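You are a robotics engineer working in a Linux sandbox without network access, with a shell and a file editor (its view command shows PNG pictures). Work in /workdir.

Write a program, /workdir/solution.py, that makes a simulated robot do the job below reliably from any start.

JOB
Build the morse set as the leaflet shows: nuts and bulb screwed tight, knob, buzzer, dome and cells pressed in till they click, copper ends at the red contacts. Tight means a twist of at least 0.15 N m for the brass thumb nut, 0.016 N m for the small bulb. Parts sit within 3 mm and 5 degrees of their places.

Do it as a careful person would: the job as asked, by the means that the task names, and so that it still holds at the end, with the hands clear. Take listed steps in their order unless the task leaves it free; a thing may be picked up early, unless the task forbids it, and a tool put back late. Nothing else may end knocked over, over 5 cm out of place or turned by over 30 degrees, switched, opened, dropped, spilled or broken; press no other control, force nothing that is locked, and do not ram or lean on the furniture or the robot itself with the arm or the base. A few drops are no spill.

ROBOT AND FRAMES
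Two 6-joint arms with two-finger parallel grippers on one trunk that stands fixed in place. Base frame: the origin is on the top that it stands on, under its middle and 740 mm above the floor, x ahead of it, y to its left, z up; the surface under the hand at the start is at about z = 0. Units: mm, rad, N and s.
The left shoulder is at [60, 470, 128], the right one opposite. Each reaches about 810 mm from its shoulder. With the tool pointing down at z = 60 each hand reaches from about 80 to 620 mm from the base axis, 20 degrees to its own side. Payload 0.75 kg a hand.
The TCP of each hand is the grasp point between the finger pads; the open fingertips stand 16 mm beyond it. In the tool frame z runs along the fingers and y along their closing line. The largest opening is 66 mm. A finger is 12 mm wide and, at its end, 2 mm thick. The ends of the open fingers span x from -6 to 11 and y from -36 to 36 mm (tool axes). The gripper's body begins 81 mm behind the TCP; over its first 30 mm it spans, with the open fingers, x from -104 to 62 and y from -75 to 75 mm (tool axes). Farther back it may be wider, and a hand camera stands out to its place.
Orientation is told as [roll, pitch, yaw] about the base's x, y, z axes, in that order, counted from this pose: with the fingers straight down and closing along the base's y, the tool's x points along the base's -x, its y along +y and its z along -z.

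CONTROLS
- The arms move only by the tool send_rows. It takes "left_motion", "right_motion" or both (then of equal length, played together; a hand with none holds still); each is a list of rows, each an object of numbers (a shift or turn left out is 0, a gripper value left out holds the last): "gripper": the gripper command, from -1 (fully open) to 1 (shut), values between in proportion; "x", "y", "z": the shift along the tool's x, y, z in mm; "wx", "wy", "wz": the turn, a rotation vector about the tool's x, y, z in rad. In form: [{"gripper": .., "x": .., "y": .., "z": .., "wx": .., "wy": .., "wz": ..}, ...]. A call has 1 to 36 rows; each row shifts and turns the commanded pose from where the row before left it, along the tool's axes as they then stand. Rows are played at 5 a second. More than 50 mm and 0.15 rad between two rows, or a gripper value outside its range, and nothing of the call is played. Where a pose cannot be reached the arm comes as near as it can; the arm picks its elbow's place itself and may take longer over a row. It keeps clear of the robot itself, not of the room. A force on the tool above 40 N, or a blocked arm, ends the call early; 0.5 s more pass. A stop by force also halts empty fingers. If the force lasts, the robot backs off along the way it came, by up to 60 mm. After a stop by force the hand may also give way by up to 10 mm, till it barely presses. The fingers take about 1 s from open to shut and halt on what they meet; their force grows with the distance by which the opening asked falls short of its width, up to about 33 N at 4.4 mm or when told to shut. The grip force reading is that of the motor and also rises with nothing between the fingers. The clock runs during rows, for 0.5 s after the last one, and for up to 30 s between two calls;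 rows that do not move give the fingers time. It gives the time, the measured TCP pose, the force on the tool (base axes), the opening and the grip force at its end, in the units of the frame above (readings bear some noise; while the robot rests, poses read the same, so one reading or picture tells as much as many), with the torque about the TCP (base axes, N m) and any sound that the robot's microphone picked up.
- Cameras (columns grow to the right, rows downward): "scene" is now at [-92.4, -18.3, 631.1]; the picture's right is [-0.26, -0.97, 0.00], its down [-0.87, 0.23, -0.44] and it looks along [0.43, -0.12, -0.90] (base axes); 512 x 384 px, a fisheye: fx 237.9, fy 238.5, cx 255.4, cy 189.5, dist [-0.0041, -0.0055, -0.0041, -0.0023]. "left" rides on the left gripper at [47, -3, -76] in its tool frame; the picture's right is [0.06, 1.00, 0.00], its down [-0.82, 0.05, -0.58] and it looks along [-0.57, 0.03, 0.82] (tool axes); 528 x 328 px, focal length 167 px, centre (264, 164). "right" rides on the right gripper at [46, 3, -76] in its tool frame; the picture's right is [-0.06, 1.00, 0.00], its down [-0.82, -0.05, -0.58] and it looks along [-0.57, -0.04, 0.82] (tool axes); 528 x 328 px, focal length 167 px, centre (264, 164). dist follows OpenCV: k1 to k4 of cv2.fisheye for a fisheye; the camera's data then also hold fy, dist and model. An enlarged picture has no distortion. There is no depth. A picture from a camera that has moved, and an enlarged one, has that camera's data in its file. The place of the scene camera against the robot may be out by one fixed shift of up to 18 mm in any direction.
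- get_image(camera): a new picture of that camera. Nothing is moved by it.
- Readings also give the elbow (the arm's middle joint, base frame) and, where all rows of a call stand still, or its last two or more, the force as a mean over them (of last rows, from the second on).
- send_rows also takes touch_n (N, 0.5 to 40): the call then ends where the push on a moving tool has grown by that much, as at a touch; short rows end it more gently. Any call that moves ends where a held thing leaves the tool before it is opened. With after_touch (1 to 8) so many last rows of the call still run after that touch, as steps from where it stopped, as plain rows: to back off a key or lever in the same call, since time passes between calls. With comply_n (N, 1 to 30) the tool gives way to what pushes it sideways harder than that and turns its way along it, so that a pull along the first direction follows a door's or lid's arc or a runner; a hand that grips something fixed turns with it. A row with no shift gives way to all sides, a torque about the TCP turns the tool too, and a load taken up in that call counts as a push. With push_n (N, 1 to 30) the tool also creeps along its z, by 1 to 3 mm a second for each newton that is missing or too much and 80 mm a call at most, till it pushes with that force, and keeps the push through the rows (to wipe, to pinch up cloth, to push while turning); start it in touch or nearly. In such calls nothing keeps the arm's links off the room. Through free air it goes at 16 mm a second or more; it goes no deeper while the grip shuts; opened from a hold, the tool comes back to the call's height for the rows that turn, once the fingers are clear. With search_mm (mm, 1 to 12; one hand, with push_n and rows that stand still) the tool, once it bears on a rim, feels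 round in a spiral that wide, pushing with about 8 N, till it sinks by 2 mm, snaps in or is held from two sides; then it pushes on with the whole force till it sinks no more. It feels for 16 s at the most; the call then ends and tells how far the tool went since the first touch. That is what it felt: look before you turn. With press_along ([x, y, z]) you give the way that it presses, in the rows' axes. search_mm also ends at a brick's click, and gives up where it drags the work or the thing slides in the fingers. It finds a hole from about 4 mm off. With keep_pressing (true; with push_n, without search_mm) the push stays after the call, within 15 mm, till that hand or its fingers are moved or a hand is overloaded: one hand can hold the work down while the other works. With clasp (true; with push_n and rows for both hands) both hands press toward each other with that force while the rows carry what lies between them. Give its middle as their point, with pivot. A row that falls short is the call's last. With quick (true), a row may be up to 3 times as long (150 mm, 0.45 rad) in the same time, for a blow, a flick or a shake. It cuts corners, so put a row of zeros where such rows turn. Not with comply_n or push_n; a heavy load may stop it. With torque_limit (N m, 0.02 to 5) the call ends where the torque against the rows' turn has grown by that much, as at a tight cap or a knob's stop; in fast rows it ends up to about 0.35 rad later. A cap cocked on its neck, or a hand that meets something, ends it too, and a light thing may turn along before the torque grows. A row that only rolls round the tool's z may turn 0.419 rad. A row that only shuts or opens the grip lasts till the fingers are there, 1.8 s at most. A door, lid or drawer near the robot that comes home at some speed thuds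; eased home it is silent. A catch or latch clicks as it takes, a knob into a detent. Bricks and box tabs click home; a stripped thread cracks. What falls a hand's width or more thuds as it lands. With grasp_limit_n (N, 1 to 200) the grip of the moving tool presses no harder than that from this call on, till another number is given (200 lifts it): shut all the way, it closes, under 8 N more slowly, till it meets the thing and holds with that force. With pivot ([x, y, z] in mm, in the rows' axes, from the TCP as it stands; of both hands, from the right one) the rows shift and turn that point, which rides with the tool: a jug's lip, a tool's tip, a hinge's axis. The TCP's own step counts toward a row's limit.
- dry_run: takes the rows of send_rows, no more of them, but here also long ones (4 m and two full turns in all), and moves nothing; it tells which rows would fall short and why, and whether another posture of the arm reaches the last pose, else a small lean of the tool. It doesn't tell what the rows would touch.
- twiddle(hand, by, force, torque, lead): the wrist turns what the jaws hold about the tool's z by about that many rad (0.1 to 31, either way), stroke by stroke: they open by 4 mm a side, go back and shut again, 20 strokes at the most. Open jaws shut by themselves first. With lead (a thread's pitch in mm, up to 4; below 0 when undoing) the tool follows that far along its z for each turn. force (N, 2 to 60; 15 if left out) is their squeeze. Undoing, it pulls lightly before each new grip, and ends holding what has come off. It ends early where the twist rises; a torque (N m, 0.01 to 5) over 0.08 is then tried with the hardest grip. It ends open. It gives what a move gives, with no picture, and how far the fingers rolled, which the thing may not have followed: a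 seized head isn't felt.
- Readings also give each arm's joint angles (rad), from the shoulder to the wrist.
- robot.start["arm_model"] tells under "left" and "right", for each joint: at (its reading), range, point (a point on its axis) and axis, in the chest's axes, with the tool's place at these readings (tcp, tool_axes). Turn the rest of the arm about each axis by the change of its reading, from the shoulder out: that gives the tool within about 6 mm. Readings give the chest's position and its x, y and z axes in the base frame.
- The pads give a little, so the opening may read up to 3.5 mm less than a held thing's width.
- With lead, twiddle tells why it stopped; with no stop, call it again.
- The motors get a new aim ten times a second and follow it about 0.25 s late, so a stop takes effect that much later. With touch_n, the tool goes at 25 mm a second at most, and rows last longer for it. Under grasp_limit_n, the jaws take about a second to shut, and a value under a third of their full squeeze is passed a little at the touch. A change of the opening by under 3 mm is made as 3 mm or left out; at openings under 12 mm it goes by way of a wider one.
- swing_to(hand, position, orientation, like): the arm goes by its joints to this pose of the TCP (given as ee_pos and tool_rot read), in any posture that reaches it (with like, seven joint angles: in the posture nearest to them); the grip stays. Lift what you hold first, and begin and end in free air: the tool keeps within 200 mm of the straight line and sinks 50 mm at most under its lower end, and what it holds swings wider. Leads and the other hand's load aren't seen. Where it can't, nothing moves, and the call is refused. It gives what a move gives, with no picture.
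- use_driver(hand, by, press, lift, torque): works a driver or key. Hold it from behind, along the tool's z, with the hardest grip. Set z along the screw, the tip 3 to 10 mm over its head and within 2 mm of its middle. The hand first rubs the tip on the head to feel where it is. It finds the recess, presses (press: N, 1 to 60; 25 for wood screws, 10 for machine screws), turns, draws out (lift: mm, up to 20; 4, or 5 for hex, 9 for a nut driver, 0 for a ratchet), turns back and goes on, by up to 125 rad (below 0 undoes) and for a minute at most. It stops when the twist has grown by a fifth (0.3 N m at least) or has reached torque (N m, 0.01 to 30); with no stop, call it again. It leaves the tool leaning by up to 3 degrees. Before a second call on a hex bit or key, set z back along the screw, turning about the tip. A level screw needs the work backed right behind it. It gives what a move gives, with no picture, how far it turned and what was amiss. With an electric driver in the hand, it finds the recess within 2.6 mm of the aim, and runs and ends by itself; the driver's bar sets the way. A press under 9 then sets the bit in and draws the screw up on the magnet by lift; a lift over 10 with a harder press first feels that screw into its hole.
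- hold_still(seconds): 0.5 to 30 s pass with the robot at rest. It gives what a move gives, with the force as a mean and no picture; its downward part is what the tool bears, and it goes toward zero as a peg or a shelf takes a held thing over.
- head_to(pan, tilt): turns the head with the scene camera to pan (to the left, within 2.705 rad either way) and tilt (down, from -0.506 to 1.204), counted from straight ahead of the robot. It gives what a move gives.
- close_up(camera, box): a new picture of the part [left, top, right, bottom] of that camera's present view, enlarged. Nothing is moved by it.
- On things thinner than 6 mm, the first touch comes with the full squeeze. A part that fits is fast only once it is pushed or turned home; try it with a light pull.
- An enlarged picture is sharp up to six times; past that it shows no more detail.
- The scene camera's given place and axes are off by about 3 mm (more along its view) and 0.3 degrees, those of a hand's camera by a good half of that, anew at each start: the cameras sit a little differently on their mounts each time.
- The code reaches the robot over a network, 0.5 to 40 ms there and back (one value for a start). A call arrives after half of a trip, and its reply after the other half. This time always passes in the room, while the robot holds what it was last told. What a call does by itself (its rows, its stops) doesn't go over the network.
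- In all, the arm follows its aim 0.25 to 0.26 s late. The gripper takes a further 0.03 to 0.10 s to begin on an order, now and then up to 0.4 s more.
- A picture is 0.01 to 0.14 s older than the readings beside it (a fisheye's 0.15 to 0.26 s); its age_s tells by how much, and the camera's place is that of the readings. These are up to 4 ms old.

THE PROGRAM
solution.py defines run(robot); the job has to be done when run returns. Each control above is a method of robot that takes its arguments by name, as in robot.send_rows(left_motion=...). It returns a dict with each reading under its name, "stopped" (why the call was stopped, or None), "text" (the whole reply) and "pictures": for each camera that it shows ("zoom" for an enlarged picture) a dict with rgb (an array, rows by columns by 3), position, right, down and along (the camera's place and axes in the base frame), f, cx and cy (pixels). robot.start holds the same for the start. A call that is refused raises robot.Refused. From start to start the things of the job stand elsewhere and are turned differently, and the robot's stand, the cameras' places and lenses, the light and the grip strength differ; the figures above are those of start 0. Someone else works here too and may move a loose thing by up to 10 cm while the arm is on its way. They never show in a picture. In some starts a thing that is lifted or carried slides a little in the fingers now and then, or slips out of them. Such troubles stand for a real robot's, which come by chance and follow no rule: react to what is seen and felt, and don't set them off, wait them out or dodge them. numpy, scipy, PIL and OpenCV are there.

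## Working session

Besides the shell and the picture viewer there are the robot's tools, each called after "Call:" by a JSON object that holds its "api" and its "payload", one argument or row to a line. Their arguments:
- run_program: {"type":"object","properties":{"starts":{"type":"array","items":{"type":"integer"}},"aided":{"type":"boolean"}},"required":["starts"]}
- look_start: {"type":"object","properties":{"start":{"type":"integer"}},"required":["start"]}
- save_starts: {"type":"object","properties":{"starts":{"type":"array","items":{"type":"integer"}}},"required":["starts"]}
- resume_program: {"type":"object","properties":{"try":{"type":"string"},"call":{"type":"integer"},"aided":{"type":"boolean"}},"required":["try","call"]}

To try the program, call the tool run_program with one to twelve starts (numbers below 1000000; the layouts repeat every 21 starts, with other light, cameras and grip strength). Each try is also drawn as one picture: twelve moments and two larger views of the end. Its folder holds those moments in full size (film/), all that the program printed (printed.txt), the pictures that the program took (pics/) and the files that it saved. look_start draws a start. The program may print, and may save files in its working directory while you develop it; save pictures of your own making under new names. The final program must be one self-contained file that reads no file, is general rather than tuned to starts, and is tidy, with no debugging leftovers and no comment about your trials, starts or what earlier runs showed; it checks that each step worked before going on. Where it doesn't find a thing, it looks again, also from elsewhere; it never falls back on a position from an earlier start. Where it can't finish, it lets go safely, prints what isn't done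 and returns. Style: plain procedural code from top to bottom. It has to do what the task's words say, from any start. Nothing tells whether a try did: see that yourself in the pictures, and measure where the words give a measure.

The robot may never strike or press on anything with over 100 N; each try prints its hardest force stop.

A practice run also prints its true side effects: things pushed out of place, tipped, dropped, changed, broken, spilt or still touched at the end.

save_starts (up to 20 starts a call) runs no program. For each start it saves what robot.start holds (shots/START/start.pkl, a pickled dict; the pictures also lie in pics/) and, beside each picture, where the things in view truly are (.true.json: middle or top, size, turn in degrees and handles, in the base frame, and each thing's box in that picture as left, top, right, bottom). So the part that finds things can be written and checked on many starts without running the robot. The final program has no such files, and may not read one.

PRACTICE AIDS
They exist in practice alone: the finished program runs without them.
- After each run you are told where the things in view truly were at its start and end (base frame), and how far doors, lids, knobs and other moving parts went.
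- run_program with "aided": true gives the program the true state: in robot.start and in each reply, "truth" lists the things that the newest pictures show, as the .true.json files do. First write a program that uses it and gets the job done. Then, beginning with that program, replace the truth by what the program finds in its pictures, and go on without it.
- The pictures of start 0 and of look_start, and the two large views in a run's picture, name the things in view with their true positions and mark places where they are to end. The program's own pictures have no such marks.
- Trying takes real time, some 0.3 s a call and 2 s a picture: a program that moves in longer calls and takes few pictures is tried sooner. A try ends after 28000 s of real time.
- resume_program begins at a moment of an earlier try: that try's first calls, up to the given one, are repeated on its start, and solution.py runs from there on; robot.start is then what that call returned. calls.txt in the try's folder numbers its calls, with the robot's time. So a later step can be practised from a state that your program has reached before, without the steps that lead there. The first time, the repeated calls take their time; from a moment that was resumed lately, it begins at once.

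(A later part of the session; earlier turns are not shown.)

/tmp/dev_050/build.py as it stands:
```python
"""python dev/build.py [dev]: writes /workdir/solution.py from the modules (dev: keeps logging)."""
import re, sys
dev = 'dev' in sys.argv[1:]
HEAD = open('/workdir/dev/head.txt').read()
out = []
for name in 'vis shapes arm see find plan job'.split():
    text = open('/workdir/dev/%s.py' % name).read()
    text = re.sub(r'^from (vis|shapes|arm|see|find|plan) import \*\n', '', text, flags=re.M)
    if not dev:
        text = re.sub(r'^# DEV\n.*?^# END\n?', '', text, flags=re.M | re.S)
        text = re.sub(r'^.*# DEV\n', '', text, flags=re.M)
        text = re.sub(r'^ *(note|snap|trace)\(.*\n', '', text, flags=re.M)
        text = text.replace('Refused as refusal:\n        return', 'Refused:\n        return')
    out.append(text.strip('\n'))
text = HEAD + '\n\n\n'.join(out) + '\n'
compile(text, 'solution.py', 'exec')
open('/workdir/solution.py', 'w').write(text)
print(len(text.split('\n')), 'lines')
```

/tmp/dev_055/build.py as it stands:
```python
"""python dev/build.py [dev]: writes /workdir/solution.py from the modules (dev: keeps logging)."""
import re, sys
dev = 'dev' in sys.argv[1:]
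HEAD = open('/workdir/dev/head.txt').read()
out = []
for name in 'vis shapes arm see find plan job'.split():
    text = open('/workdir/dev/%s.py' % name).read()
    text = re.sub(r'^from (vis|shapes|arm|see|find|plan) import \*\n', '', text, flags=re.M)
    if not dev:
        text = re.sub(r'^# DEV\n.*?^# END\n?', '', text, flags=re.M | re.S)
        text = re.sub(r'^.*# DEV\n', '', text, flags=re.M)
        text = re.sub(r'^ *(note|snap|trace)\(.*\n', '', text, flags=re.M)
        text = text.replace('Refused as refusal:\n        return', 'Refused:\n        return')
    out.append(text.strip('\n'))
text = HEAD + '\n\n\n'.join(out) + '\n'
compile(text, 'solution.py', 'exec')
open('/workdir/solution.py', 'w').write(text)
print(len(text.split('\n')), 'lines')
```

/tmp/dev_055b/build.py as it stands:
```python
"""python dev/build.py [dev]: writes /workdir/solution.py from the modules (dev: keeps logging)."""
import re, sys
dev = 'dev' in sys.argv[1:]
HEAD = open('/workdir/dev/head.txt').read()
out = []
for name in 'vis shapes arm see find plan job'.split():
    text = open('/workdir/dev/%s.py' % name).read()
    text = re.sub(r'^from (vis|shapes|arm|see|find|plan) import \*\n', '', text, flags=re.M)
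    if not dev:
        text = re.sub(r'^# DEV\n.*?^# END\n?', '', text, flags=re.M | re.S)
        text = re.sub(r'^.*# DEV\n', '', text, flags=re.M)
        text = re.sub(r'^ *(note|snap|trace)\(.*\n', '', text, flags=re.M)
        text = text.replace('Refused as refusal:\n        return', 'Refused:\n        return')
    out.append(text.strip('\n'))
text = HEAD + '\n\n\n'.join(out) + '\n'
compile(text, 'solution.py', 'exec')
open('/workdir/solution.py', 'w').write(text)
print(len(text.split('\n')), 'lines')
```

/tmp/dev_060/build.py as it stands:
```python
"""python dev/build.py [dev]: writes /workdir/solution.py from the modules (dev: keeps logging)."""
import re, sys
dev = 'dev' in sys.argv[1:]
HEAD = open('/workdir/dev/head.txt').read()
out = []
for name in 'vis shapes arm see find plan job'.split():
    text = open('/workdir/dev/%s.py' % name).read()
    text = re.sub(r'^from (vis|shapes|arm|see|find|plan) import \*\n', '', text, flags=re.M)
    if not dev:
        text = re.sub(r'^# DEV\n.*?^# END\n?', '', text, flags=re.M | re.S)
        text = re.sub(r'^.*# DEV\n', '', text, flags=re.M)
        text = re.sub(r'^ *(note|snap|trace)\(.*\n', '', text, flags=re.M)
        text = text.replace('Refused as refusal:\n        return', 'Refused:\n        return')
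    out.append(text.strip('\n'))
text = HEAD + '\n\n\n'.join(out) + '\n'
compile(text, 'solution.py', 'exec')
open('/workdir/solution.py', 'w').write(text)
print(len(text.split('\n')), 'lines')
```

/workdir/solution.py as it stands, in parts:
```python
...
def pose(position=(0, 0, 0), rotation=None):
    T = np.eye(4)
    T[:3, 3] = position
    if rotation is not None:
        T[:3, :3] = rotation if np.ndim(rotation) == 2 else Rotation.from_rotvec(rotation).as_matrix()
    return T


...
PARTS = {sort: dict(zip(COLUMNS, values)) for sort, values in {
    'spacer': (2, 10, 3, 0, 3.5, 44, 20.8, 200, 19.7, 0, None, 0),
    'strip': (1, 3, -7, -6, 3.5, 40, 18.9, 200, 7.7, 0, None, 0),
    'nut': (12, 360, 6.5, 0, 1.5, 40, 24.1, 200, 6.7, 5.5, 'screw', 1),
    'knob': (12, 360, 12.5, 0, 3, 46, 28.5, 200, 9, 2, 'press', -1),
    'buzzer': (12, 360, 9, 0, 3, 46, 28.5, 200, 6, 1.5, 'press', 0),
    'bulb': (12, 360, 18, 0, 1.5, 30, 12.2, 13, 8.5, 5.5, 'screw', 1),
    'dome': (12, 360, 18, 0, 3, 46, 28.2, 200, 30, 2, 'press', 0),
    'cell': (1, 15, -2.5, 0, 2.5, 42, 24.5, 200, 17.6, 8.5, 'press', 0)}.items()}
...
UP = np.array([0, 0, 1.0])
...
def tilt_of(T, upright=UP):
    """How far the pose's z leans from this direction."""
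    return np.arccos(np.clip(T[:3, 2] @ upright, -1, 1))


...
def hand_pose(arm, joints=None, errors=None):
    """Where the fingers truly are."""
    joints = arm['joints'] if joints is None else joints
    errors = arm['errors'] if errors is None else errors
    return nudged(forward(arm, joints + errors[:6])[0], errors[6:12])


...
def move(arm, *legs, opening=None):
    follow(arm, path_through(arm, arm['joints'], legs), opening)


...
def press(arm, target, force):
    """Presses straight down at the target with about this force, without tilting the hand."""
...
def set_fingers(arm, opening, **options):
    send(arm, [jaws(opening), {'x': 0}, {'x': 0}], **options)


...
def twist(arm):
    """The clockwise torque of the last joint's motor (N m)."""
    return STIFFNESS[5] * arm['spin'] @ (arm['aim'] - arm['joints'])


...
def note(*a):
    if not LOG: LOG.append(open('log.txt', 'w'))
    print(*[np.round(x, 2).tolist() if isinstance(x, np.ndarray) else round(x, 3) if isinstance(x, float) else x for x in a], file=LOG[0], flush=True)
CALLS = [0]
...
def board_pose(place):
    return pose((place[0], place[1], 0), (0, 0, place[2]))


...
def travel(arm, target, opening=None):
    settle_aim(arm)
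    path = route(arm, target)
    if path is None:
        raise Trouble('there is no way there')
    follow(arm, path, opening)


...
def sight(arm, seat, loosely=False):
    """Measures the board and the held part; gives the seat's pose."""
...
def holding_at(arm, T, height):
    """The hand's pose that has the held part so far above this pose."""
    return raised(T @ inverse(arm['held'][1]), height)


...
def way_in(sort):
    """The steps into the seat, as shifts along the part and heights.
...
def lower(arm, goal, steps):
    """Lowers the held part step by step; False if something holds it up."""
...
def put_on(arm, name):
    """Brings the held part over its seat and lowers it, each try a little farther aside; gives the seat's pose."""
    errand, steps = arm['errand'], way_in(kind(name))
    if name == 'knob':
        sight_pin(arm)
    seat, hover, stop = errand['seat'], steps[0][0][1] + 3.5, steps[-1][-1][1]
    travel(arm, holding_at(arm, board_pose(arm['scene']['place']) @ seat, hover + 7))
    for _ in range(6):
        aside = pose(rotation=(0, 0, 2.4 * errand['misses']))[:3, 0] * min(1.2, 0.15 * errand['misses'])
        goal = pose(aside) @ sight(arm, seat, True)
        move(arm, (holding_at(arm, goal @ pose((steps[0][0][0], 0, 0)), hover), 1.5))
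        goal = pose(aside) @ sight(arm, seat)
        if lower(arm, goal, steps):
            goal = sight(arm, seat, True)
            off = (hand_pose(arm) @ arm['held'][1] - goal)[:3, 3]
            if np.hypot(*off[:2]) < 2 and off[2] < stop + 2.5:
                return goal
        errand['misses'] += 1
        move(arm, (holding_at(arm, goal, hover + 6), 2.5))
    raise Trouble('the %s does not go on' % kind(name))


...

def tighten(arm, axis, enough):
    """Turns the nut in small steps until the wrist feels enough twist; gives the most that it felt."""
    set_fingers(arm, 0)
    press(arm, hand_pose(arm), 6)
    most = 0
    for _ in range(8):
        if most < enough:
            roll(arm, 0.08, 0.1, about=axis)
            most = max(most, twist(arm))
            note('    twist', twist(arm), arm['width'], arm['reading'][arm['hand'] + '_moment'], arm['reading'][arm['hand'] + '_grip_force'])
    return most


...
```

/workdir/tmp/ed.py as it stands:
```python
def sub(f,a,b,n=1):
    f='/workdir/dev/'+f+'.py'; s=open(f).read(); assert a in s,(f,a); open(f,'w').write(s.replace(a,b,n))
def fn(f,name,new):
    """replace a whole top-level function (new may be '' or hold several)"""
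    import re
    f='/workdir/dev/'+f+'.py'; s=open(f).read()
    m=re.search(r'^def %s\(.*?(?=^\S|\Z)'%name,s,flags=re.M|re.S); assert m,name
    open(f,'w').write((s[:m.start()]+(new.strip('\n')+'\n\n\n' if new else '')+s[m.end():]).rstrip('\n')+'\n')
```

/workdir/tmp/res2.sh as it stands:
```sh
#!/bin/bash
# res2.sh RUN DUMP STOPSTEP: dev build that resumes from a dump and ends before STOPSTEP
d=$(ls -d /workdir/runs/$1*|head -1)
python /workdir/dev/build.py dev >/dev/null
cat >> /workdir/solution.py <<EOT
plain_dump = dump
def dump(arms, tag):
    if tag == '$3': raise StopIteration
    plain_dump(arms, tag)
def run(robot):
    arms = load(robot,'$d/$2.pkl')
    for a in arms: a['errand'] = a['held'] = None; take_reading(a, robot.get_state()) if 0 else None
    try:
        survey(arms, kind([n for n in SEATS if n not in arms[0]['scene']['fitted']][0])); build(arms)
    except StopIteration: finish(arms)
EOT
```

```bash
cd /workdir && cat tmp/x_slip.py; head -c 1500 shots/3/pics/*scene.true.json; awk '/^STEP nut 2/,/^STEP knob/' runs/061_start38/log.txt | grep -E "twist|#" | tail -62 | cut -c1-150 | head -30
```

```text
import random
def run(robot):
    global send, travel
    scene = {'place': np.array([170.0, 0, -np.pi / 2]), 'leaflet': pose((400, 0, 0)), 'trays': [], 'loose': [],
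             'fitted': {}, 'missed': []}
    arms = [new_arm(robot, hand, scene) for hand in HANDS]
    rnd = random.Random(int(robot.start['left_ee_pos'][0] * 10) + SEED)
    plain_send, plain_travel, dropped = send, travel, set()
    def dropping(arm, rows, **o):
        k = rnd.randrange(0, max(1, min(30, len(rows) - 6)))
        rows = rows[:k + 2]
        rows[k].update(jaws(arm['width'] + 8))
        plain_send(arm, rows, **o)
        plain_send(arm, [jaws(0), {'x': 0}])
        note('DROP', arm['held'][0], k)
        after_stop(arm)
        raise Trouble('forced drop')
    def travelling(arm, target, opening=None):
        global send
        if arm['held'] and arm['held'][0] in DROPS and arm['held'][0] not in dropped:
            dropped.add(arm['held'][0])
            if arm['held'][0] in PLACE:
                x, y, z, turn = PLACE[arm['held'][0]][int(np.abs(np.array(WHICH) - robot.start['left_ee_pos'][2]).argmin())]
                tray = [T for t, T in scene['trays'] if t is KEY_TRAY][0]
                T = tray @ pose((x, y, z), (0, 0, np.radians(turn)))
                plain_travel(arm, holding_at(arm, T, 10)); move(arm, (holding_at(arm, T, 0), 2)); set_fingers(arm, 40); move(arm, (raised(hand_pose(arm), 30), 5)); set_fingers(arm, 0)
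                raise Trouble('forced drop')
            if TUMBLE:
                here = hand_pose(arm)
                for _ in range(20):
                    spot = here[:3, 3] + rnd.random() * (target - here)[:3, 3]; spot[2] = rnd.uniform(75, 95)
                    T = pose(spot, Rotation.from_euler('ZY', (rnd.uniform(-1.5, 1.5), rnd.choice((-1, 1)) * rnd.uniform(0.6, 1.0))).as_matrix() @ DOWN)
                    if kind(arm['held'][0]) == 'spacer': T = pose(spot, Rotation.from_euler('ZX', (rnd.uniform(-1, 1), rnd.choice((-1, 1)) * 0.8)).as_matrix() @ DOWN)
                    if clearance([(GRIPPER_BODY, T)], obstacles(scene)) > 5 and route(arm, T) is not None: break
                plain_travel(arm, T); set_fingers(arm, 60); set_fingers(arm, 0)
                raise Trouble('forced drop')
            send = dropping
        try: plain_travel(arm, target, opening)
        finally: send = plain_send
    travel = travelling
    for name in ORDER:
        dump(arms, name)
        for attempt in range(ATTEMPTS):
            try:
                if attempt:
                    back_off(arms, 2)
                    survey(arms, kind(name), 0.2 * (attempt % 3 - 1))
                    if TRUTH: show_truth(robot, name)
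                    if attempt == 1: dump(arms, name + '_')
                elif not scene['loose']:
                    survey(arms)
                fit_part(arms, name, attempt)
                break
            except (Trouble, robot.Refused) as trouble:
                note('TROUBLE', name, trouble, 'call', CALLS[0])
        else:
            print('FAILED', name)
            try: back_off(arms, 0)
            except Trouble: pass
            for arm in arms: arm['errand'] = arm['held'] = None
            if name in ('spacer', 'strip'): break
    finish(arms)
NAMES={'spacer':'spacer block','strip':'brass strip','nut':'brass thumb nut','cell':'round cell','knob':'key knob','buzzer':'buzzer','bulb':'small bulb','dome':'lamp dome'}
def show_truth(robot, name):
    r = robot.get_image(camera='scene'); CALLS[0] += 1
    tr = r.get('truth') or []
    for t in tr['things'] if isinstance(tr, dict) else tr:
        if t['name'] == NAMES[kind(name)]: note('TRUTH', name, t['centre'], 'yaw', t['yaw'], 'tilt', t['tilt'])
TRUTH = True; TUMBLE = False; PLACE = {}; WHICH = {}
{"time_s": 0.0, "things": [{"name": "morse board", "centre": [158.0, -11.0, 20.0], "size": [250.0, 170.0, 39.0], "yaw": -85.0, "tilt": 0, "foot_top_z": [0.0, 39.0], "box": [200, 150, 298, 224]}, {"name": "spacer block", "centre": [236.0, 201.0, 10.0], "size": [85.0, 22.0, 12.0], "yaw": 1.0, "tilt": 0, "foot_top_z": [4.0, 16.0], "box": [169, 155, 178, 183]}, {"name": "brass strip", "centre": [167.0, 275.0, 21.0], "size": [210.0, 20.0, 10.0], "yaw": 1.0, "tilt": 0, "foot_top_z": [16.0, 26.0], "box": [145, 160, 154, 229]}, {"name": "brass thumb nut", "centre": [156.0, 199.0, 11.0], "size": [25.0, 25.0, 14.0], "yaw": 91.0, "tilt": 0, "foot_top_z": [4.0, 19.0], "box": [169, 188, 179, 198]}, {"name": "brass thumb nut",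 "centre": [110.0, 198.0, 11.0], "size": [25.0, 25.0, 14.0], "yaw": 91.0, "tilt": 0, "foot_top_z": [4.0, 19.0], "box": [169, 203, 179, 214]}, {"name": "round cell", "centre": [227.0, -265.0, 17.0], "size": [26.0, 50.0, 26.0], "yaw": -95.0, "tilt": 0, "foot_top_z": [4.0, 30.0], "box": [323, 145, 334, 163]}, {"name": "round cell", "centre": [220.0, -335.0, 17.0], "size": [26.0, 50.0, 26.0], "yaw": 85.0, "tilt": 0, "foot_top_z": [4.0, 30.0], "box": [344, 144, 356, 162]}, {"name": "key knob", "centre": [65.0, 197.0, 15.0], "size": [30.0, 30.0, 21.0], "yaw": 91.0, "tilt": 0, "foot_top_z": [4.0, 25.0], "box": [167, 219, 179, 230]}, {"name": "buzzer", "centre": [152.0, -253.0, 14.0], "size": [30.0, 30.0, 20.0], "yaw": 85.0, "tilt": 0, "foot_top_z": [4.0, 24.0], "box": [325,     twist 0.138 24.1 [0.11, -0.04, 0.22] 28.7
   #382 l send_rows 1 {'pivot': [3.3, 0.4, 0.0]} t 601.7 [106.68, 8.28, 51.1] w 24.3 F [-0.6, 0.7, 7.4]
    twist 0.103 24.3 [-0.12, 0.02, 0.17] 29.2
   #383 l send_rows 1 {'pivot': [2.8, 0.4, 0.0]} t 602.4 [106.37, 8.3, 50.79] w 24.5 F [-1.6, 0.3, 7.6]
    twist 0.2 24.5 [-0.11, 0.0, 0.22] 28.7
   #384 l send_rows 1 {'pivot': [2.6, 0.4, 0.0]} t 603.2 [105.96, 8.32, 50.58] w 24.5 F [-0.6, 1.7, 8.5]
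    twist 0.242 24.5 [-0.11, 0.08, 0.33] 28.9
   #385 l send_rows 2  t 604.2 [105.76, 8.22, 50.51] w 24.5 F [1.0, -3.7, 0.3]
   #386 l send_rows 7  t 606.4 [106.4, 8.4, 50.78] w 35.4 F [0.5, -3.0, -0.8]
   #387 l swing_to 0  t 607.1 [106.4, 8.4, 50.78] w 35.4 F [0.3, -6.6, -0.3]
   #390 l send_rows 6  t 609.3 [105.31, 11.48, 52.55] w 35.4 F [-0.1, 0.8, -3.1]
   #391 l send_rows 29 {'torque_limit': 0.11, 'pivot': [1.5, -0.1, 0.0]} t 610.6 [105.18, 11.6, 52.72] w 24.0 F [1.1, 0.4, 1.5] stopped in row 4 (left
   #392 l swing_to 0  t 611.4 [105.08, 11.6, 52.72] w 24.0 F [-0.7, -2.6, 0.5]
  stroke twist 0.025 False [154.75, -35.45, -1.69]
   #393 l send_rows 2  t 612.3 [105.08, 11.6, 52.72] w 24.0 F [-0.6, -1.8, -0.6]
   #394 l send_rows 5  t 614.0 [105.03, 11.53, 53.01] w 35.0 F [-1.1, -0.2, -0.6]
   #395 l swing_to 0  t 614.7 [105.05, 11.53, 53.34] w 35.0 F [-0.1, -1.2, -0.6]
   #398 l send_rows 6  t 616.9 [108.84, 9.36, 53.28] w 35.0 F [0.2, -2.4, -0.6]
   #399 l send_rows 3  t 618.2 [108.46, 9.06, 53.44] w 24.1 F [-0.5, -3.4, 0.5]
   #400 l send_rows 5  t 619.7 [108.67, 9.15, 53.55] w 24.1 F [1.5, -6.4, 15.0]
   #401 l send_rows 1 {'pivot': [3.8, 0.1, 0.0]} t 620.4 [108.49, 8.83, 53.08] w 24.1 F [-0.1, -3.2, 12.0]
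    twist 0.14 24.1 [0.38, 0.07, 0.21] 29.6
   #402 l send_rows 1 {'pivot': [3.7, 0.3, 0.0]} t 621.1 [108.08, 8.85, 52.68] w 24.1 F [-0.6, -3.1, 10.0]
    twist 0.138 24.1 [0.31, -0.02, 0.17] 29.1
   #403 l send_rows 1 {'pivot': [3.4, 0.2, 0.0]} t 621.9 [107.8, 8.75, 52.42] w 24.1 F [-0.1, -3.0, 9.3]
    twist 0.217 24.1 [0.33, -0.03, 0.21] 29.6
   #404 l send_rows 1 {'pivot': [3.2, 0.2, 0.0]} t 622.6 [107.69, 8.47, 52.13] w 24.1 F [-0.1, -2.9, 9.8]
    twist 0.207 24.1 [0.31, -0.03, 0.24] 29.1
   #405 l send_rows 1 {'pivot': [3.3, 0.2, 0.0]} t 623.3 [107.27, 8.49, 51.71] w 24.1 F [-1.2, 6.3, 7.4]
    twist 0.164 24.1 [-0.33, 0.01, 0.19] 29.5
```

```bash
cd /workdir && bash tmp/res2.sh 061_start38 nut1 knob && cat >> solution.py <<'E'
def truth_now(arm, tag):
    r = arm['robot'].get_image(camera=arm['hand']); CALLS[0] += 1
    tr = r.get('truth') or []
    things = tr['things'] if isinstance(tr, dict) else tr
    b = [t for t in things if t['name'] == 'morse board']
    nuts = [t for t in things if t['name'] == 'brass thumb nut' and t['centre'][2] > 30]
    note('TRUTH', tag, 'board', b and b[0]['yaw'], 'nuts', [((t['yaw'] - b[0]['yaw']) % 360 if b else None, t['centre'][2]) for t in nuts], 'twist', twist(arm))
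plain_roll, plain_let_go = roll, let_go
def roll(arm, angle, rate, *a, **k):
    r = plain_roll(arm, angle, rate, *a, **k)
    truth_now(arm, 'roll %.2f' % angle)
    return r
def let_go(arm, opening):
    plain_let_go(arm, opening)
    truth_now(arm, 'let go')
    arm['robot'].hold_still(seconds=10)
    truth_now(arm, 'later')
E
```

```text
(no output)
```

Call:
{"api": "resume_program", "payload": {
  "try": "061_start38",
  "call": 142,
  "aided": true
}}

```text
start 38: the program ran to its end; ended at 714 s after 359 calls; force stops 0; side effects: none; picture: runs/062_start38/film.png
truly, at the start (base frame, mm): morse board middle [161.0, -51.0, 20.0], turned -86.0 degrees; spacer block middle [233.0, 190.0, 10.0], turned 0.0 degrees; brass strip middle [165.0, 265.0, 21.0], turned 0.0 degrees; brass thumb nut middle [153.0, 189.0, 11.0], turned 90.0 degrees; brass thumb nut middle [107.0, 189.0, 11.0], turned 90.0 degrees; round cell middle [225.0, -250.0, 17.0], turned -90.0 degrees; round cell middle [225.0, -320.0, 17.0], turned 90.0 degrees; key knob middle [62.0, 189.0, 15.0], turned 90.0 degrees; buzzer middle [150.0, -245.0, 14.0], turned 90.0 degrees; lamp dome middle [150.0, -325.0, 23.0], turned 90.0 degrees; orange t-shirt middle [289.0, 547.0, 31.0], its own corners (two of the hem, then the upper outer ends) [[321.0, 558.0, 9.0], [295.0, 565.0, 1.0], [231.0, 633.0, 1.0], [316.0, 447.0, 2.0]], the middle of its top edge [245.0, 530.0, 2.0], 21% lying open; magnifying glass middle [630.0, 560.0, 9.0], turned -65.0 degrees; buzzer parts tray middle [175.0, -285.0, 7.0], turned -90.0 degrees; morse set leaflet middle [440.0, -74.0, 133.0], turned -90.0 degrees; key parts tray middle [165.0, 225.0, 10.0], turned -90.0 degrees
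truly, at the end (base frame, mm): morse board middle [155.0, -29.0, 20.0], turned -95.0 degrees; spacer block middle [108.0, 44.0, 24.0], turned -95.0 degrees; brass strip middle [101.0, -19.0, 35.0], turned -96.0 degrees; brass thumb nut middle [110.0, 71.0, 39.0], turned 166.0 degrees; brass thumb nut middle [104.0, 16.0, 39.0], turned 161.0 degrees; round cell middle [225.0, -250.0, 17.0], turned -90.0 degrees; round cell middle [225.0, -320.0, 17.0], turned 90.0 degrees; key knob middle [62.0, 189.0, 15.0], turned 90.0 degrees; buzzer middle [150.0, -245.0, 14.0], turned 90.0 degrees; lamp dome middle [150.0, -325.0, 23.0], turned 90.0 degrees; orange t-shirt middle [289.0, 547.0, 31.0], its own corners (two of the hem, then the upper outer ends) [[321.0, 558.0, 9.0], [295.0, 565.0, 1.0], [231.0, 633.0, 1.0], [316.0, 447.0, 2.0]], the middle of its top edge [245.0, 530.0, 2.0], 21% lying open; buzzer parts tray middle [175.0, -285.0, 7.0], turned -90.0 degrees; key parts tray middle [165.0, 225.0, 10.0], turned -90.0 degrees; tape measure middle [650.0, -530.0, 33.0], turned -70.0 degrees; magnifying glass middle [630.0, 560.0, 9.0], turned -65.0 degrees; offcut bin middle [620.0, -680.0, 63.0], turned -90.0 degrees
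Not done: knob, buzzer, bulb, dome, cell 1, cell 2
```

```bash
cd /workdir && grep -E "TRUTH|STEP|TROUBLE" runs/062_start38/log.txt | grep -v "roll -" | cut -c1-150
```

```text
STEP nut 1 call 150 time 241.7 0
TRUTH roll 3.48 board -86.0 nuts [(42.0, 44.0)] twist 0.059
TRUTH roll 3.60 board -86.0 nuts [(197.0, 44.0)] twist 0.061
TRUTH roll 3.60 board -87.0 nuts [(352.0, 43.0)] twist 0.067
TRUTH roll 3.60 board -87.0 nuts [(148.0, 42.0)] twist 0.047
TRUTH roll 3.60 board -87.0 nuts [(302.0, 42.0)] twist 0.118
TRUTH roll 3.60 board -87.0 nuts [(97.0, 41.0)] twist 0.05
TRUTH roll 3.60 board -87.0 nuts [(252.0, 41.0)] twist 0.086
TRUTH roll 3.60 board -87.0 nuts [(45.0, 40.0)] twist 0.064
TRUTH roll 3.60 board -87.0 nuts [(200.0, 39.0)] twist 0.085
TRUTH roll 3.60 board -87.0 nuts [(353.0, 39.0)] twist 0.067
TRUTH roll 3.60 board -88.0 nuts [(269.0, 39.0)] twist 0.024
TRUTH roll 0.08 board -88.0 nuts [(269.0, 39.0)] twist 0.041
TRUTH roll 0.08 board -88.0 nuts [(267.0, 39.0)] twist 0.244
TRUTH roll 0.08 board -88.0 nuts [(265.0, 39.0)] twist 0.25
TRUTH roll 0.08 board -88.0 nuts [(264.0, 39.0)] twist 0.177
TRUTH roll 0.08 board -88.0 nuts [(264.0, 39.0)] twist 0.204
TRUTH roll 0.08 board -88.0 nuts [(264.0, 39.0)] twist 0.246
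TRUTH roll 0.08 board -88.0 nuts [(264.0, 39.0)] twist 0.199
TRUTH roll 0.08 board -88.0 nuts [(263.0, 39.0)] twist 0.169
TRUTH roll 0.08 board -88.0 nuts [(263.0, 39.0)] twist 0.11
TRUTH roll 3.60 board -88.0 nuts [(262.0, 39.0)] twist 0.017
TRUTH roll 1.51 board -88.0 nuts [(262.0, 39.0)] twist 0.02
TRUTH roll 0.08 board -88.0 nuts [(262.0, 39.0)] twist 0.168
TRUTH roll 0.08 board -88.0 nuts [(262.0, 39.0)] twist 0.235
TRUTH roll 0.08 board -88.0 nuts [(262.0, 39.0)] twist 0.169
TRUTH roll 0.08 board -88.0 nuts [(262.0, 39.0)] twist 0.154
TRUTH roll 0.08 board -88.0 nuts [(261.0, 39.0)] twist 0.195
TRUTH roll 0.08 board -88.0 nuts [(261.0, 39.0)] twist 0.262
TRUTH let go board -88.0 nuts [(261.0, 39.0)] twist -0.028
TRUTH later board -88.0 nuts [(261.0, 39.0)] twist -0.028
STEP nut 2 call 343 time 493.9 0
TRUTH roll 3.43 board -89.0 nuts [(261.0, 39.0), (44.0, 44.0)] twist 0.052
TRUTH roll 3.60 board -90.0 nuts [(261.0, 39.0), (200.0, 43.0)] twist 0.046
TRUTH roll 3.60 board -91.0 nuts [(261.0, 39.0), (355.0, 43.0)] twist 0.03
TRUTH roll 3.60 board -92.0 nuts [(262.0, 39.0), (151.0, 43.0)] twist 0.045
TRUTH roll 3.60 board -92.0 nuts [(261.0, 39.0), (305.0, 42.0)] twist 0.07
TRUTH roll 3.60 board -93.0 nuts [(261.0, 39.0), (102.0, 41.0)] twist 0.062
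TRUTH roll 3.60 board -93.0 nuts [(261.0, 39.0), (256.0, 41.0)] twist 0.061
TRUTH roll 3.60 board -94.0 nuts [(261.0, 39.0), (52.0, 40.0)] twist 0.087
TRUTH roll 3.60 board -95.0 nuts [(262.0, 39.0), (208.0, 40.0)] twist 0.085
TRUTH roll 3.60 board -95.0 nuts [(261.0, 39.0), (3.0, 39.0)] twist 0.077
TRUTH roll 3.60 board -95.0 nuts [(261.0, 39.0), (256.0, 39.0)] twist 0.033
TRUTH roll 0.08 board -95.0 nuts [(261.0, 39.0), (256.0, 39.0)] twist 0.261
TRUTH let go board -95.0 nuts [(261.0, 39.0), (256.0, 39.0)] twist -0.017
TRUTH later board -95.0 nuts [(261.0, 39.0), (256.0, 39.0)] twist -0.017
```

```bash
cd /workdir && cat > tmp/bd.py <<'E'
import sys,glob,re,numpy as np
for f in sorted(sum([glob.glob('/workdir/runs/%s/log.txt'%s) for s in sys.argv[1].split(',')],[])):
    s=open(f).read().split('\n'); step=None; P={}
    for l in s:
        if l.startswith('STEP'): step=l[5:].split(' call')[0]
        if l.startswith('  errors'):
            v=[float(x) for x in re.findall(r'-?\d+\.?\d*(?:e-?\d+)?',l)]
            P.setdefault(step,[]).append(v[-3:])
    ks=list(P); ref=np.array(P[ks[0]][-1]); out=[]
    for k in ks[1:]:
        d=np.array(P[k][-1])-ref; out.append('%s[%.0f %.0f %.0f]'%(k[:2],*d))
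    print(f[14:-8],' '.join(out))
E
python tmp/bd.py '051*,061*,062*'
```

```text
051_start22 st[-0 -0 0] nu[2 1 -2] nu[3 2 -3] kn[3 5 -4] bu[2 4 -4] bu[2 3 -4] do[2 3 -4] ce[3 0 -4] ce[2 3 -4]
051_start23 st[-0 -0 -0] nu[1 -1 -0] nu[2 0 -2] kn[1 -0 -2] bu[1 -2 -2] bu[2 -1 -2] do[2 -1 -2] ce[1 -3 -2] ce[2 -3 -2]
051_start24 st[0 -0 -0] nu[4 5 -4] nu[2 14 -9] kn[1 14 -9] bu[1 13 -9] bu[4 16 -8] do[4 16 -8] ce[4 16 -8] ce[5 16 -8]
051_start25 st[0 0 -0] nu[2 2 -2] nu[-0 7 -5] kn[-1 7 -6] bu[0 7 -4] bu[-1 7 -6] do[-1 7 -6] ce[-3 5 -7] ce[-1 7 -6]
051_start26 st[0 -0 0] nu[3 2 -2] nu[4 15 -9] kn[4 9 -8] bu[2 9 -8] bu[2 7 -8] do[2 8 -8] ce[3 11 -9] ce[3 10 -9]
051_start27 st[-0 1 -0] nu[0 3 -1] nu[-2 9 -5] kn[2 11 -4] bu[3 13 -3] bu[2 13 -4] do[2 13 -4] ce[-2 8 -5] ce[1 13 -4]
051_start28 st[-0 0 0] nu[-1 4 -1] nu[-10 14 -7] kn[-13 11 -8] bu[-13 10 -8] bu[-11 12 -6] do[-10 12 -7] ce[-8 14 -5] ce[-10 11 -6]
051_start31 st[-0 1 -0] nu[2 2 -2] nu[3 10 -5] kn[3 11 -5] bu[2 11 -5] bu[4 12 -4] do[4 12 -4] ce[5 10 -5] ce[4 12 -4]
051_start32 st[-2 -2 0] nu[-5 1 0] nu[-11 13 -7] kn[-7 14 -7] bu[-8 15 -7] bu[-8 14 -7] do[-8 15 -7] ce[-11 13 -7] ce[-7 16 -7]
051_start33 st[0 -0 0] nu[2 -3 -1] nu[2 -1 -2] kn[2 -2 -2] bu[4 -1 -2] bu[4 -1 -2] do[4 -0 -2] ce[1 -3 -3] ce[3 -0 -3]
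061_start34 st[0 0 -0] nu[3 5 -2] nu[1 13 -7] kn[-3 11 -8] bu[-3 10 -8] bu[-1 12 -7] do[-1 12 -7] ce[-0 11 -7] ce[-0 12 -7]
061_start35 st[-0 -0 -0] nu[3 3 -3] nu[0 12 -8] kn[-2 10 -9] bu[-2 9 -9] bu[-0 10 -8] do[-0 11 -8] ce[1 12 -8] ce[1 12 -8]
061_start36 st[-0 0 0] nu[1 1 -1] nu[-4 3 -3] kn[-0 -1 -2] bu[-1 -2 -2] bu[2 -11 -4] do[2 -10 -4] ce[2 -9 -4] ce[-2 -6 -5]
061_start37 st[-0 0 -0] nu[4 4 -3] nu[5 8 -6] kn[1 5 -7] bu[1 3 -7] bu[3 5 -6] do[3 5 -6] ce[2 4 -6] ce[2 4 -6]
061_start38 st[-0 -0 -0] nu[0 8 -3] nu[-5 20 -10] kn[-3 18 -8] bu[-3 18 -8] bu[-5 17 -9] do[-5 19 -9] ce[-4 20 -9] ce[-4 19 -9]
061_start39 st[1 0 -0] nu[0 -1 0] nu[0 3 -4] kn[0 4 -4] bu[1 6 -3] bu[3 8 -3] do[3 8 -3] ce[1 5 -3] ce[3 9 -3]
061_start40 st[-0 -1 -0] nu[3 1 -2] nu[2 6 -5] kn[-1 5 -6] bu[-1 3 -6] bu[-2 3 -6] do[-1 4 -7] ce[-0 3 -7] ce[-0 3 -7]
061_start41 st[0 0 0] nu[-2 3 0] nu[-4 6 -1] kn[-4 7 -1] bu[-4 7 -1] bu[-3 8 -1] do[-2 8 -1] ce[-2 7 -1] ce[-2 8 -1]
061_start42 st[-0 0 -0] nu[2 1 -1] nu[1 4 -3] kn[2 3 -2] bu[1 2 -2] bu[0 1 -3] do[0 1 -3] ce[1 2 -3] ce[1 2 -3]
061_start43 st[0 -0 0] nu[-0 6 -1] nu[-4 14 -6] kn[-5 14 -6] bu[-6 14 -6] bu[-6 19 -7] do[-6 19 -7] ce[-7 17 -7] ce[-6 19 -7]
062_start38 nu[-5 15 -8]
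```

```bash
cd /workdir && cp -r dev /tmp/dev_061 && cd tmp && cat > e1.py <<'E'
from ed import *
fn('job','tighten','''
def tighten(arm, axis, enough):
    """Turns the nut in small steps, one more than it takes to feel enough twist; gives the most that the wrist felt."""
    set_fingers(arm, 0)
    press(arm, hand_pose(arm), 6)
    felt = []
    while len(felt) < 8 and max(felt[:-1], default=0) < enough:
        roll(arm, 0.08, 0.1, about=axis)
        felt.append(twist(arm))
        note('    twist', twist(arm), arm['width'], arm['reading'][arm['hand'] + '_moment'], arm['reading'][arm['hand'] + '_grip_force'])
    return max(felt)
''')
sub('shapes',"'dome': (12, 360, 18, 0, 3, 46, 28.2, 200, 30, 2, 'press', 0)","'dome': (12, 360, 18, 0, 3, 46, 28.2, 200, 8.5, 2, 'press', 0)")
sub('job',"""    travel(arm, holding_at(arm, board_pose(arm['scene']['place']) @ seat, hover + 7))
""","""    over_bulb = 22 * (name == 'dome')
    travel(arm, holding_at(arm, board_pose(arm['scene']['place']) @ seat, hover + 7 + over_bulb))
""")
E
python e1.py; cd ..; cat > tmp/x_dome.py <<'E'
plain_put_on = put_on
def put_on(arm, name):
    out = []
    for k in range(8):
        PARTS['dome']['entry'] = (8.5, 30)[k % 2]
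        errand, steps = arm['errand'], way_in('dome')
        seat, hover, stop = errand['seat'], steps[0][0][1] + 3.5, steps[-1][-1][1]
        travel(arm, pose((np.random.uniform(-2, 2), np.random.uniform(-2, 2), 0)) @ holding_at(arm, board_pose(arm['scene']['place']) @ seat, 43.5))
        goal = sight(arm, seat, True)
        move(arm, (holding_at(arm, goal, hover), 1.5))
        goal = sight(arm, seat)
        ok = lower(arm, goal, steps)
        out.append('%s:%s p%.0f' % (('low', 'high')[k % 2], 'OK' if ok else 'xx', np.degrees(tilt_of(hand_pose(arm), -UP))))
        move(arm, (holding_at(arm, goal, 36), 2.5))
    print(out)
    PARTS['dome']['entry'] = 8.5
    return plain_put_on(arm, name)
E
bash tmp/res2.sh 061_start34 dome 'cell 1'; cat tmp/x_dome.py >> solution.py; grep -h "^STEP dome" runs/061_start{34,40,43}/log.txt runs/051_start{26,27}/log.txt
```

```text
STEP dome call 508 time 573.4 815.3
STEP dome call 570 time 717.3 965.2
STEP dome call 489 time 591.3 809.0
STEP dome call 753 time 966.3 1188.8
STEP dome call 504 time 559.2 799.7
```

Call:
{"api": "resume_program", "payload": {
  "try": "061_start34",
  "call": 508
}}

```text
start 34: the program ran to its end; ended at 1093 s after 162 calls; force stops 0; side effects: none; picture: runs/063_start34/film.png
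truly, at the start (base frame, mm): morse board middle [150.0, -32.0, 20.0], turned -90.0 degrees; spacer block middle [233.0, 190.0, 10.0], turned 0.0 degrees; brass strip middle [165.0, 265.0, 21.0], turned 0.0 degrees; brass thumb nut middle [153.0, 189.0, 11.0], turned 90.0 degrees; brass thumb nut middle [107.0, 189.0, 11.0], turned 90.0 degrees; round cell middle [225.0, -258.0, 17.0], turned -95.0 degrees; round cell middle [219.0, -328.0, 17.0], turned 85.0 degrees; key knob middle [62.0, 189.0, 15.0], turned 90.0 degrees; buzzer middle [151.0, -247.0, 14.0], turned 85.0 degrees; lamp dome middle [144.0, -326.0, 23.0], turned 85.0 degrees; orange t-shirt middle [289.0, 547.0, 31.0], its own corners (two of the hem, then the upper outer ends) [[321.0, 558.0, 9.0], [295.0, 565.0, 1.0], [231.0, 633.0, 1.0], [316.0, 447.0, 2.0]], the middle of its top edge [245.0, 530.0, 2.0], 21% lying open; buzzer parts tray middle [172.0, -289.0, 7.0], turned -95.0 degrees; magnifying glass middle [630.0, 560.0, 9.0], turned -65.0 degrees; morse set leaflet middle [444.0, -67.0, 133.0], turned -99.0 degrees; tape measure middle [650.0, -530.0, 33.0], turned -70.0 degrees; key parts tray middle [165.0, 225.0, 10.0], turned -90.0 degrees
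truly, at the end (base frame, mm): morse board middle [153.0, -17.0, 20.0], turned -96.0 degrees; spacer block middle [105.0, 56.0, 24.0], turned -96.0 degrees; brass strip middle [99.0, -7.0, 35.0], turned -96.0 degrees; brass thumb nut middle [108.0, 83.0, 39.0], turned 167.0 degrees; brass thumb nut middle [102.0, 28.0, 39.0], turned 163.0 degrees; round cell middle [225.0, -258.0, 17.0], turned -95.0 degrees; round cell middle [219.0, -328.0, 17.0], turned 85.0 degrees; key knob middle [89.0, -96.0, 42.0], turned -7.0 degrees; buzzer middle [190.0, -49.0, 28.0], turned 80.0 degrees; lamp dome middle [184.0, -113.0, 41.0], turned 12.0 degrees; orange t-shirt middle [289.0, 547.0, 31.0], its own corners (two of the hem, then the upper outer ends) [[321.0, 558.0, 9.0], [295.0, 565.0, 1.0], [231.0, 633.0, 1.0], [316.0, 447.0, 2.0]], the middle of its top edge [245.0, 530.0, 2.0], 21% lying open; buzzer parts tray middle [172.0, -289.0, 7.0], turned -95.0 degrees; key parts tray middle [165.0, 225.0, 10.0], turned -90.0 degrees; tape measure middle [650.0, -530.0, 33.0], turned -70.0 degrees; magnifying glass middle [630.0, 560.0, 9.0], turned -65.0 degrees; offcut bin middle [620.0, -680.0, 63.0], turned -90.0 degrees
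['low:OK p2', 'high:OK p2', 'low:OK p2', 'high:OK p2', 'low:OK p5', 'high:OK p5', 'low:xx p5', 'high:xx p7']
Not done: cell 1, cell 2
```

```bash
cd /workdir && grep -E "^  held|off seat|error \[|^dome|^board" runs/063_start34/log.txt | cut -c1-150 | sed -n 5,110p | grep -v "^dome\|^board"; grep -E "snap" runs/063_start34/log.txt | tail -22 | tr '\n' ' '
```

```text
  held [2.88, -0.02, 34.44] [-0.18, 2.27, 0.39]
  off seat [3.3, 1.3, 41.93, 0.03, 2.54, 0.54]
  held [2.87, 0.02, 34.73] [-0.24, 2.02, 0.38]
  off seat [0.94, -0.43, 14.12, 0.02, -0.16, -0.14]
  error [-0.14, 0.15, 0.32]
  error [-0.04, -0.15, -0.18]
  held [2.81, 0.0, 34.59] [-0.31, 2.18, 0.38]
  off seat [0.34, 1.09, 44.0, -0.03, 0.19, 0.19]
  held [2.93, 0.01, 34.5] [-0.29, 2.31, 0.38]
  off seat [0.82, -0.84, 35.72, -0.17, 0.09, -0.15]
  error [0.63, -0.71, -0.61]
  error [-0.24, 0.33, -0.13]
  held [2.88, 0.0, 34.49] [-0.24, 2.37, 0.38]
  off seat [-1.61, 2.39, 43.79, 0.12, 0.02, -0.14]
  held [2.88, 0.02, 34.76] [-0.32, 2.11, 0.37]
  off seat [-1.21, -0.28, 14.19, 0.03, -0.18, 0.17]
  error [-0.15, -0.1, 0.49]
  error [0.05, 0.2, 0.5]
  held [2.81, 0.01, 34.58] [-0.3, 2.26, 0.37]
  off seat [0.79, -0.9, 45.56, 0.17, 0.14, -0.04]
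  held [2.92, 0.03, 34.5] [-0.28, 2.32, 0.36]
  off seat [0.44, -1.53, 36.05, -0.01, -0.06, -0.26]
  error [-0.58, -0.39, 0.04]
  error [0.14, -0.08, -0.7]
  held [3.46, 0.07, 34.96] [-0.49, 5.02, 0.35]
  off seat [0.08, 2.13, 44.14, 0.5, 2.57, -0.0]
  held [3.6, 0.13, 35.11] [-0.45, 4.91, 0.35]
  off seat [1.03, -0.66, 13.9, -0.21, 0.13, -0.15]
  error [-0.79, -0.3, -0.17]
  error [-0.08, -0.12, 0.42]
  held [3.63, 0.11, 35.14] [-0.63, 4.94, 0.35]
  off seat [0.33, -0.19, 43.12, 0.17, 0.11, 0.09]
  held [3.72, 0.14, 35.09] [-0.73, 5.0, 0.35]
  off seat [0.17, -1.45, 33.64, -0.18, -0.0, -0.21]
  error [-0.11, -0.12, -0.98]
  error [-0.17, -0.1, -0.41]
  held [3.65, 0.1, 35.14] [-0.88, 4.91, 0.36]
  off seat [0.09, 0.52, 44.97, 0.37, -0.11, -0.07]
  held [3.73, 0.15, 35.06] [-0.92, 4.98, 0.35]
  off seat [-0.45, -0.56, 14.48, -0.11, 0.2, -0.18]
  error [1.38, 0.45, 4.37]
  held [4.93, 0.26, 34.21] [-0.83, 6.91, 0.35]
  off seat [-0.56, 1.12, 44.68, 0.1, 1.9, 0.11]
  held [5.02, 0.23, 34.16] [-0.79, 6.95, 0.35]
  off seat [-0.21, 0.21, 35.37, -0.01, 0.27, 0.38]
  error [0.15, -0.39, 0.06]
  error [1.31, 0.79, 5.63]
  held [5.54, 0.32, 33.7] [-0.81, 7.42, 0.35]
  off seat [-0.99, 0.68, 44.25, 0.36, 0.46, 0.22]
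  held [5.79, 0.26, 33.39] [-0.63, 7.76, 0.35]
  off seat [-0.05, -0.76, 14.11, -0.34, 0.41, -0.1]
  error [-0.82, -0.05, -0.62]
  error [-0.52, 0.14, -0.02]
  held [5.9, 0.17, 33.32] [-0.51, 7.94, 0.35]
  off seat [-0.44, 0.09, 2.21, -0.19, 0.3, 0.06]
      snap 37 dome       snap 38 board       snap 39 dome       snap 40 dome       snap 41 board       snap 42 dome       snap 43 board       snap 44 dome       snap 45 dome       snap 46 board       snap 47 dome       snap 48 board       snap 49 dome       snap 50 dome       snap 51 board       snap 52 dome       snap 53 board       snap 54 dome       snap 55 dome    #657 r send_rows 5  t 1073.1 [188.08, -112.87, 55.92] w 28.2 F [1.4, 0.5, 19.7] heard: snap       snap 56 board       snap 57 dome 
```

```bash
cd /workdir && cat > tmp/x_dome.py <<'E'
plain_put_on = put_on
def put_on(arm, name):
    out = []
    errand = arm['errand']; seat = errand['seat']
    travel(arm, holding_at(arm, board_pose(arm['scene']['place']) @ seat, 43.5))
    for k in range(24):
        dx = (-0.35, 0, -0.7)[k % 3]
        goal = pose((dx, 0, 0)) @ sight(arm, seat, True)
        move(arm, (holding_at(arm, goal, 14.5), 1.5))
        goal = pose((dx, 0, 0)) @ sight(arm, seat)
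        ok = lower(arm, goal, [[(0, 11), (0, 2.5)]])
        out.append((dx, ok))
        move(arm, (holding_at(arm, pose((np.random.uniform(-1, 1), np.random.uniform(-1, 1), 0)) @ goal, 21), 2.5))
    print({dx: ''.join('.' if ok else 'x' for d, ok in out if d == dx) for dx in (0, -0.35, -0.7)}, np.degrees(tilt_of(hand_pose(arm), -UP)))
    raise StopIteration
E
bash tmp/res2.sh 061_start43 dome 'cell 1'; cat tmp/x_dome.py >> solution.py
```

```text
(no output)
```

Call:
{"api": "resume_program", "payload": {
  "try": "061_start43",
  "call": 489
}}

```text
start 43: the program ran to its end; ended at 1148 s after 236 calls; force stops 0; side effects: none; picture: runs/064_start43/film.png
truly, at the start (base frame, mm): morse board middle [183.0, -18.0, 20.0], turned -90.0 degrees; spacer block middle [233.0, 190.0, 10.0], turned 0.0 degrees; brass strip middle [165.0, 265.0, 21.0], turned 0.0 degrees; brass thumb nut middle [153.0, 189.0, 11.0], turned 90.0 degrees; brass thumb nut middle [107.0, 189.0, 11.0], turned 90.0 degrees; round cell middle [218.0, -271.0, 17.0], turned -92.0 degrees; round cell middle [215.0, -340.0, 17.0], turned 88.0 degrees; key knob middle [62.0, 189.0, 15.0], turned 90.0 degrees; buzzer middle [143.0, -263.0, 14.0], turned 88.0 degrees; lamp dome middle [140.0, -343.0, 23.0], turned 88.0 degrees; morse set leaflet middle [415.0, -15.0, 133.0], turned -89.0 degrees; key parts tray middle [165.0, 225.0, 10.0], turned -90.0 degrees; buzzer parts tray middle [167.0, -304.0, 7.0], turned -92.0 degrees
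truly, at the end (base frame, mm): morse board middle [176.0, 2.0, 20.0], turned -96.0 degrees; spacer block middle [129.0, 74.0, 24.0], turned -96.0 degrees; brass strip middle [122.0, 12.0, 35.0], turned -97.0 degrees; brass thumb nut middle [131.0, 102.0, 39.0], turned 162.0 degrees; brass thumb nut middle [125.0, 47.0, 39.0], turned 159.0 degrees; round cell middle [218.0, -271.0, 17.0], turned -92.0 degrees; round cell middle [215.0, -340.0, 17.0], turned 88.0 degrees; key knob middle [111.0, -77.0, 42.0], turned 24.0 degrees; buzzer middle [212.0, -31.0, 28.0], turned 82.0 degrees; lamp dome middle [141.0, -342.0, 23.0], turned 85.0 degrees; orange t-shirt middle [289.0, 547.0, 31.0], its own corners (two of the hem, then the upper outer ends) [[321.0, 558.0, 9.0], [295.0, 565.0, 1.0], [231.0, 633.0, 1.0], [316.0, 447.0, 2.0]], the middle of its top edge [245.0, 530.0, 2.0], 21% lying open; buzzer parts tray middle [167.0, -304.0, 7.0], turned -92.0 degrees; key parts tray middle [165.0, 225.0, 10.0], turned -90.0 degrees; tape measure middle [650.0, -530.0, 33.0], turned -70.0 degrees; magnifying glass middle [630.0, 560.0, 9.0], turned -65.0 degrees; offcut bin middle [620.0, -680.0, 63.0], turned -90.0 degrees
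{0: '.....x..', -0.35: '..x.....', -0.7: '......x.'} 4.1691951302932395
Not done: dome, cell 1, cell 2
```

```bash
cd /workdir && bash tmp/res2.sh 061_start34 dome 'cell 1'; cat tmp/x_dome.py >> solution.py
```

```text
(no output)
```

Call:
{"api": "resume_program", "payload": {
  "try": "061_start34",
  "call": 508
}}

```text
start 34: the program ran to its end; ended at 1148 s after 228 calls; force stops 0; side effects: none; picture: runs/065_start34/film.png
truly, at the start (base frame, mm): morse board middle [150.0, -32.0, 20.0], turned -90.0 degrees; spacer block middle [233.0, 190.0, 10.0], turned 0.0 degrees; brass strip middle [165.0, 265.0, 21.0], turned 0.0 degrees; brass thumb nut middle [153.0, 189.0, 11.0], turned 90.0 degrees; brass thumb nut middle [107.0, 189.0, 11.0], turned 90.0 degrees; round cell middle [225.0, -258.0, 17.0], turned -95.0 degrees; round cell middle [219.0, -328.0, 17.0], turned 85.0 degrees; key knob middle [62.0, 189.0, 15.0], turned 90.0 degrees; buzzer middle [151.0, -247.0, 14.0], turned 85.0 degrees; lamp dome middle [144.0, -326.0, 23.0], turned 85.0 degrees; orange t-shirt middle [289.0, 547.0, 31.0], its own corners (two of the hem, then the upper outer ends) [[321.0, 558.0, 9.0], [295.0, 565.0, 1.0], [231.0, 633.0, 1.0], [316.0, 447.0, 2.0]], the middle of its top edge [245.0, 530.0, 2.0], 21% lying open; buzzer parts tray middle [172.0, -289.0, 7.0], turned -95.0 degrees; magnifying glass middle [630.0, 560.0, 9.0], turned -65.0 degrees; morse set leaflet middle [444.0, -67.0, 133.0], turned -99.0 degrees; tape measure middle [650.0, -530.0, 33.0], turned -70.0 degrees; key parts tray middle [165.0, 225.0, 10.0], turned -90.0 degrees
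truly, at the end (base frame, mm): morse board middle [153.0, -17.0, 20.0], turned -96.0 degrees; spacer block middle [105.0, 56.0, 24.0], turned -96.0 degrees; brass strip middle [99.0, -7.0, 35.0], turned -96.0 degrees; brass thumb nut middle [108.0, 83.0, 39.0], turned 167.0 degrees; brass thumb nut middle [102.0, 28.0, 39.0], turned 163.0 degrees; round cell middle [225.0, -258.0, 17.0], turned -95.0 degrees; round cell middle [219.0, -328.0, 17.0], turned 85.0 degrees; key knob middle [89.0, -96.0, 42.0], turned -7.0 degrees; buzzer middle [190.0, -49.0, 28.0], turned 80.0 degrees; lamp dome middle [143.0, -327.0, 23.0], turned 88.0 degrees; orange t-shirt middle [289.0, 547.0, 31.0], its own corners (two of the hem, then the upper outer ends) [[321.0, 558.0, 9.0], [295.0, 565.0, 1.0], [231.0, 633.0, 1.0], [316.0, 447.0, 2.0]], the middle of its top edge [245.0, 530.0, 2.0], 21% lying open; buzzer parts tray middle [172.0, -289.0, 7.0], turned -95.0 degrees; key parts tray middle [165.0, 225.0, 10.0], turned -90.0 degrees; tape measure middle [650.0, -530.0, 33.0], turned -70.0 degrees; magnifying glass middle [630.0, 560.0, 9.0], turned -65.0 degrees; offcut bin middle [620.0, -680.0, 63.0], turned -90.0 degrees
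{0: '........', -0.35: '........', -0.7: '........'} 0.5068853768926437
Not done: dome, cell 1, cell 2
```

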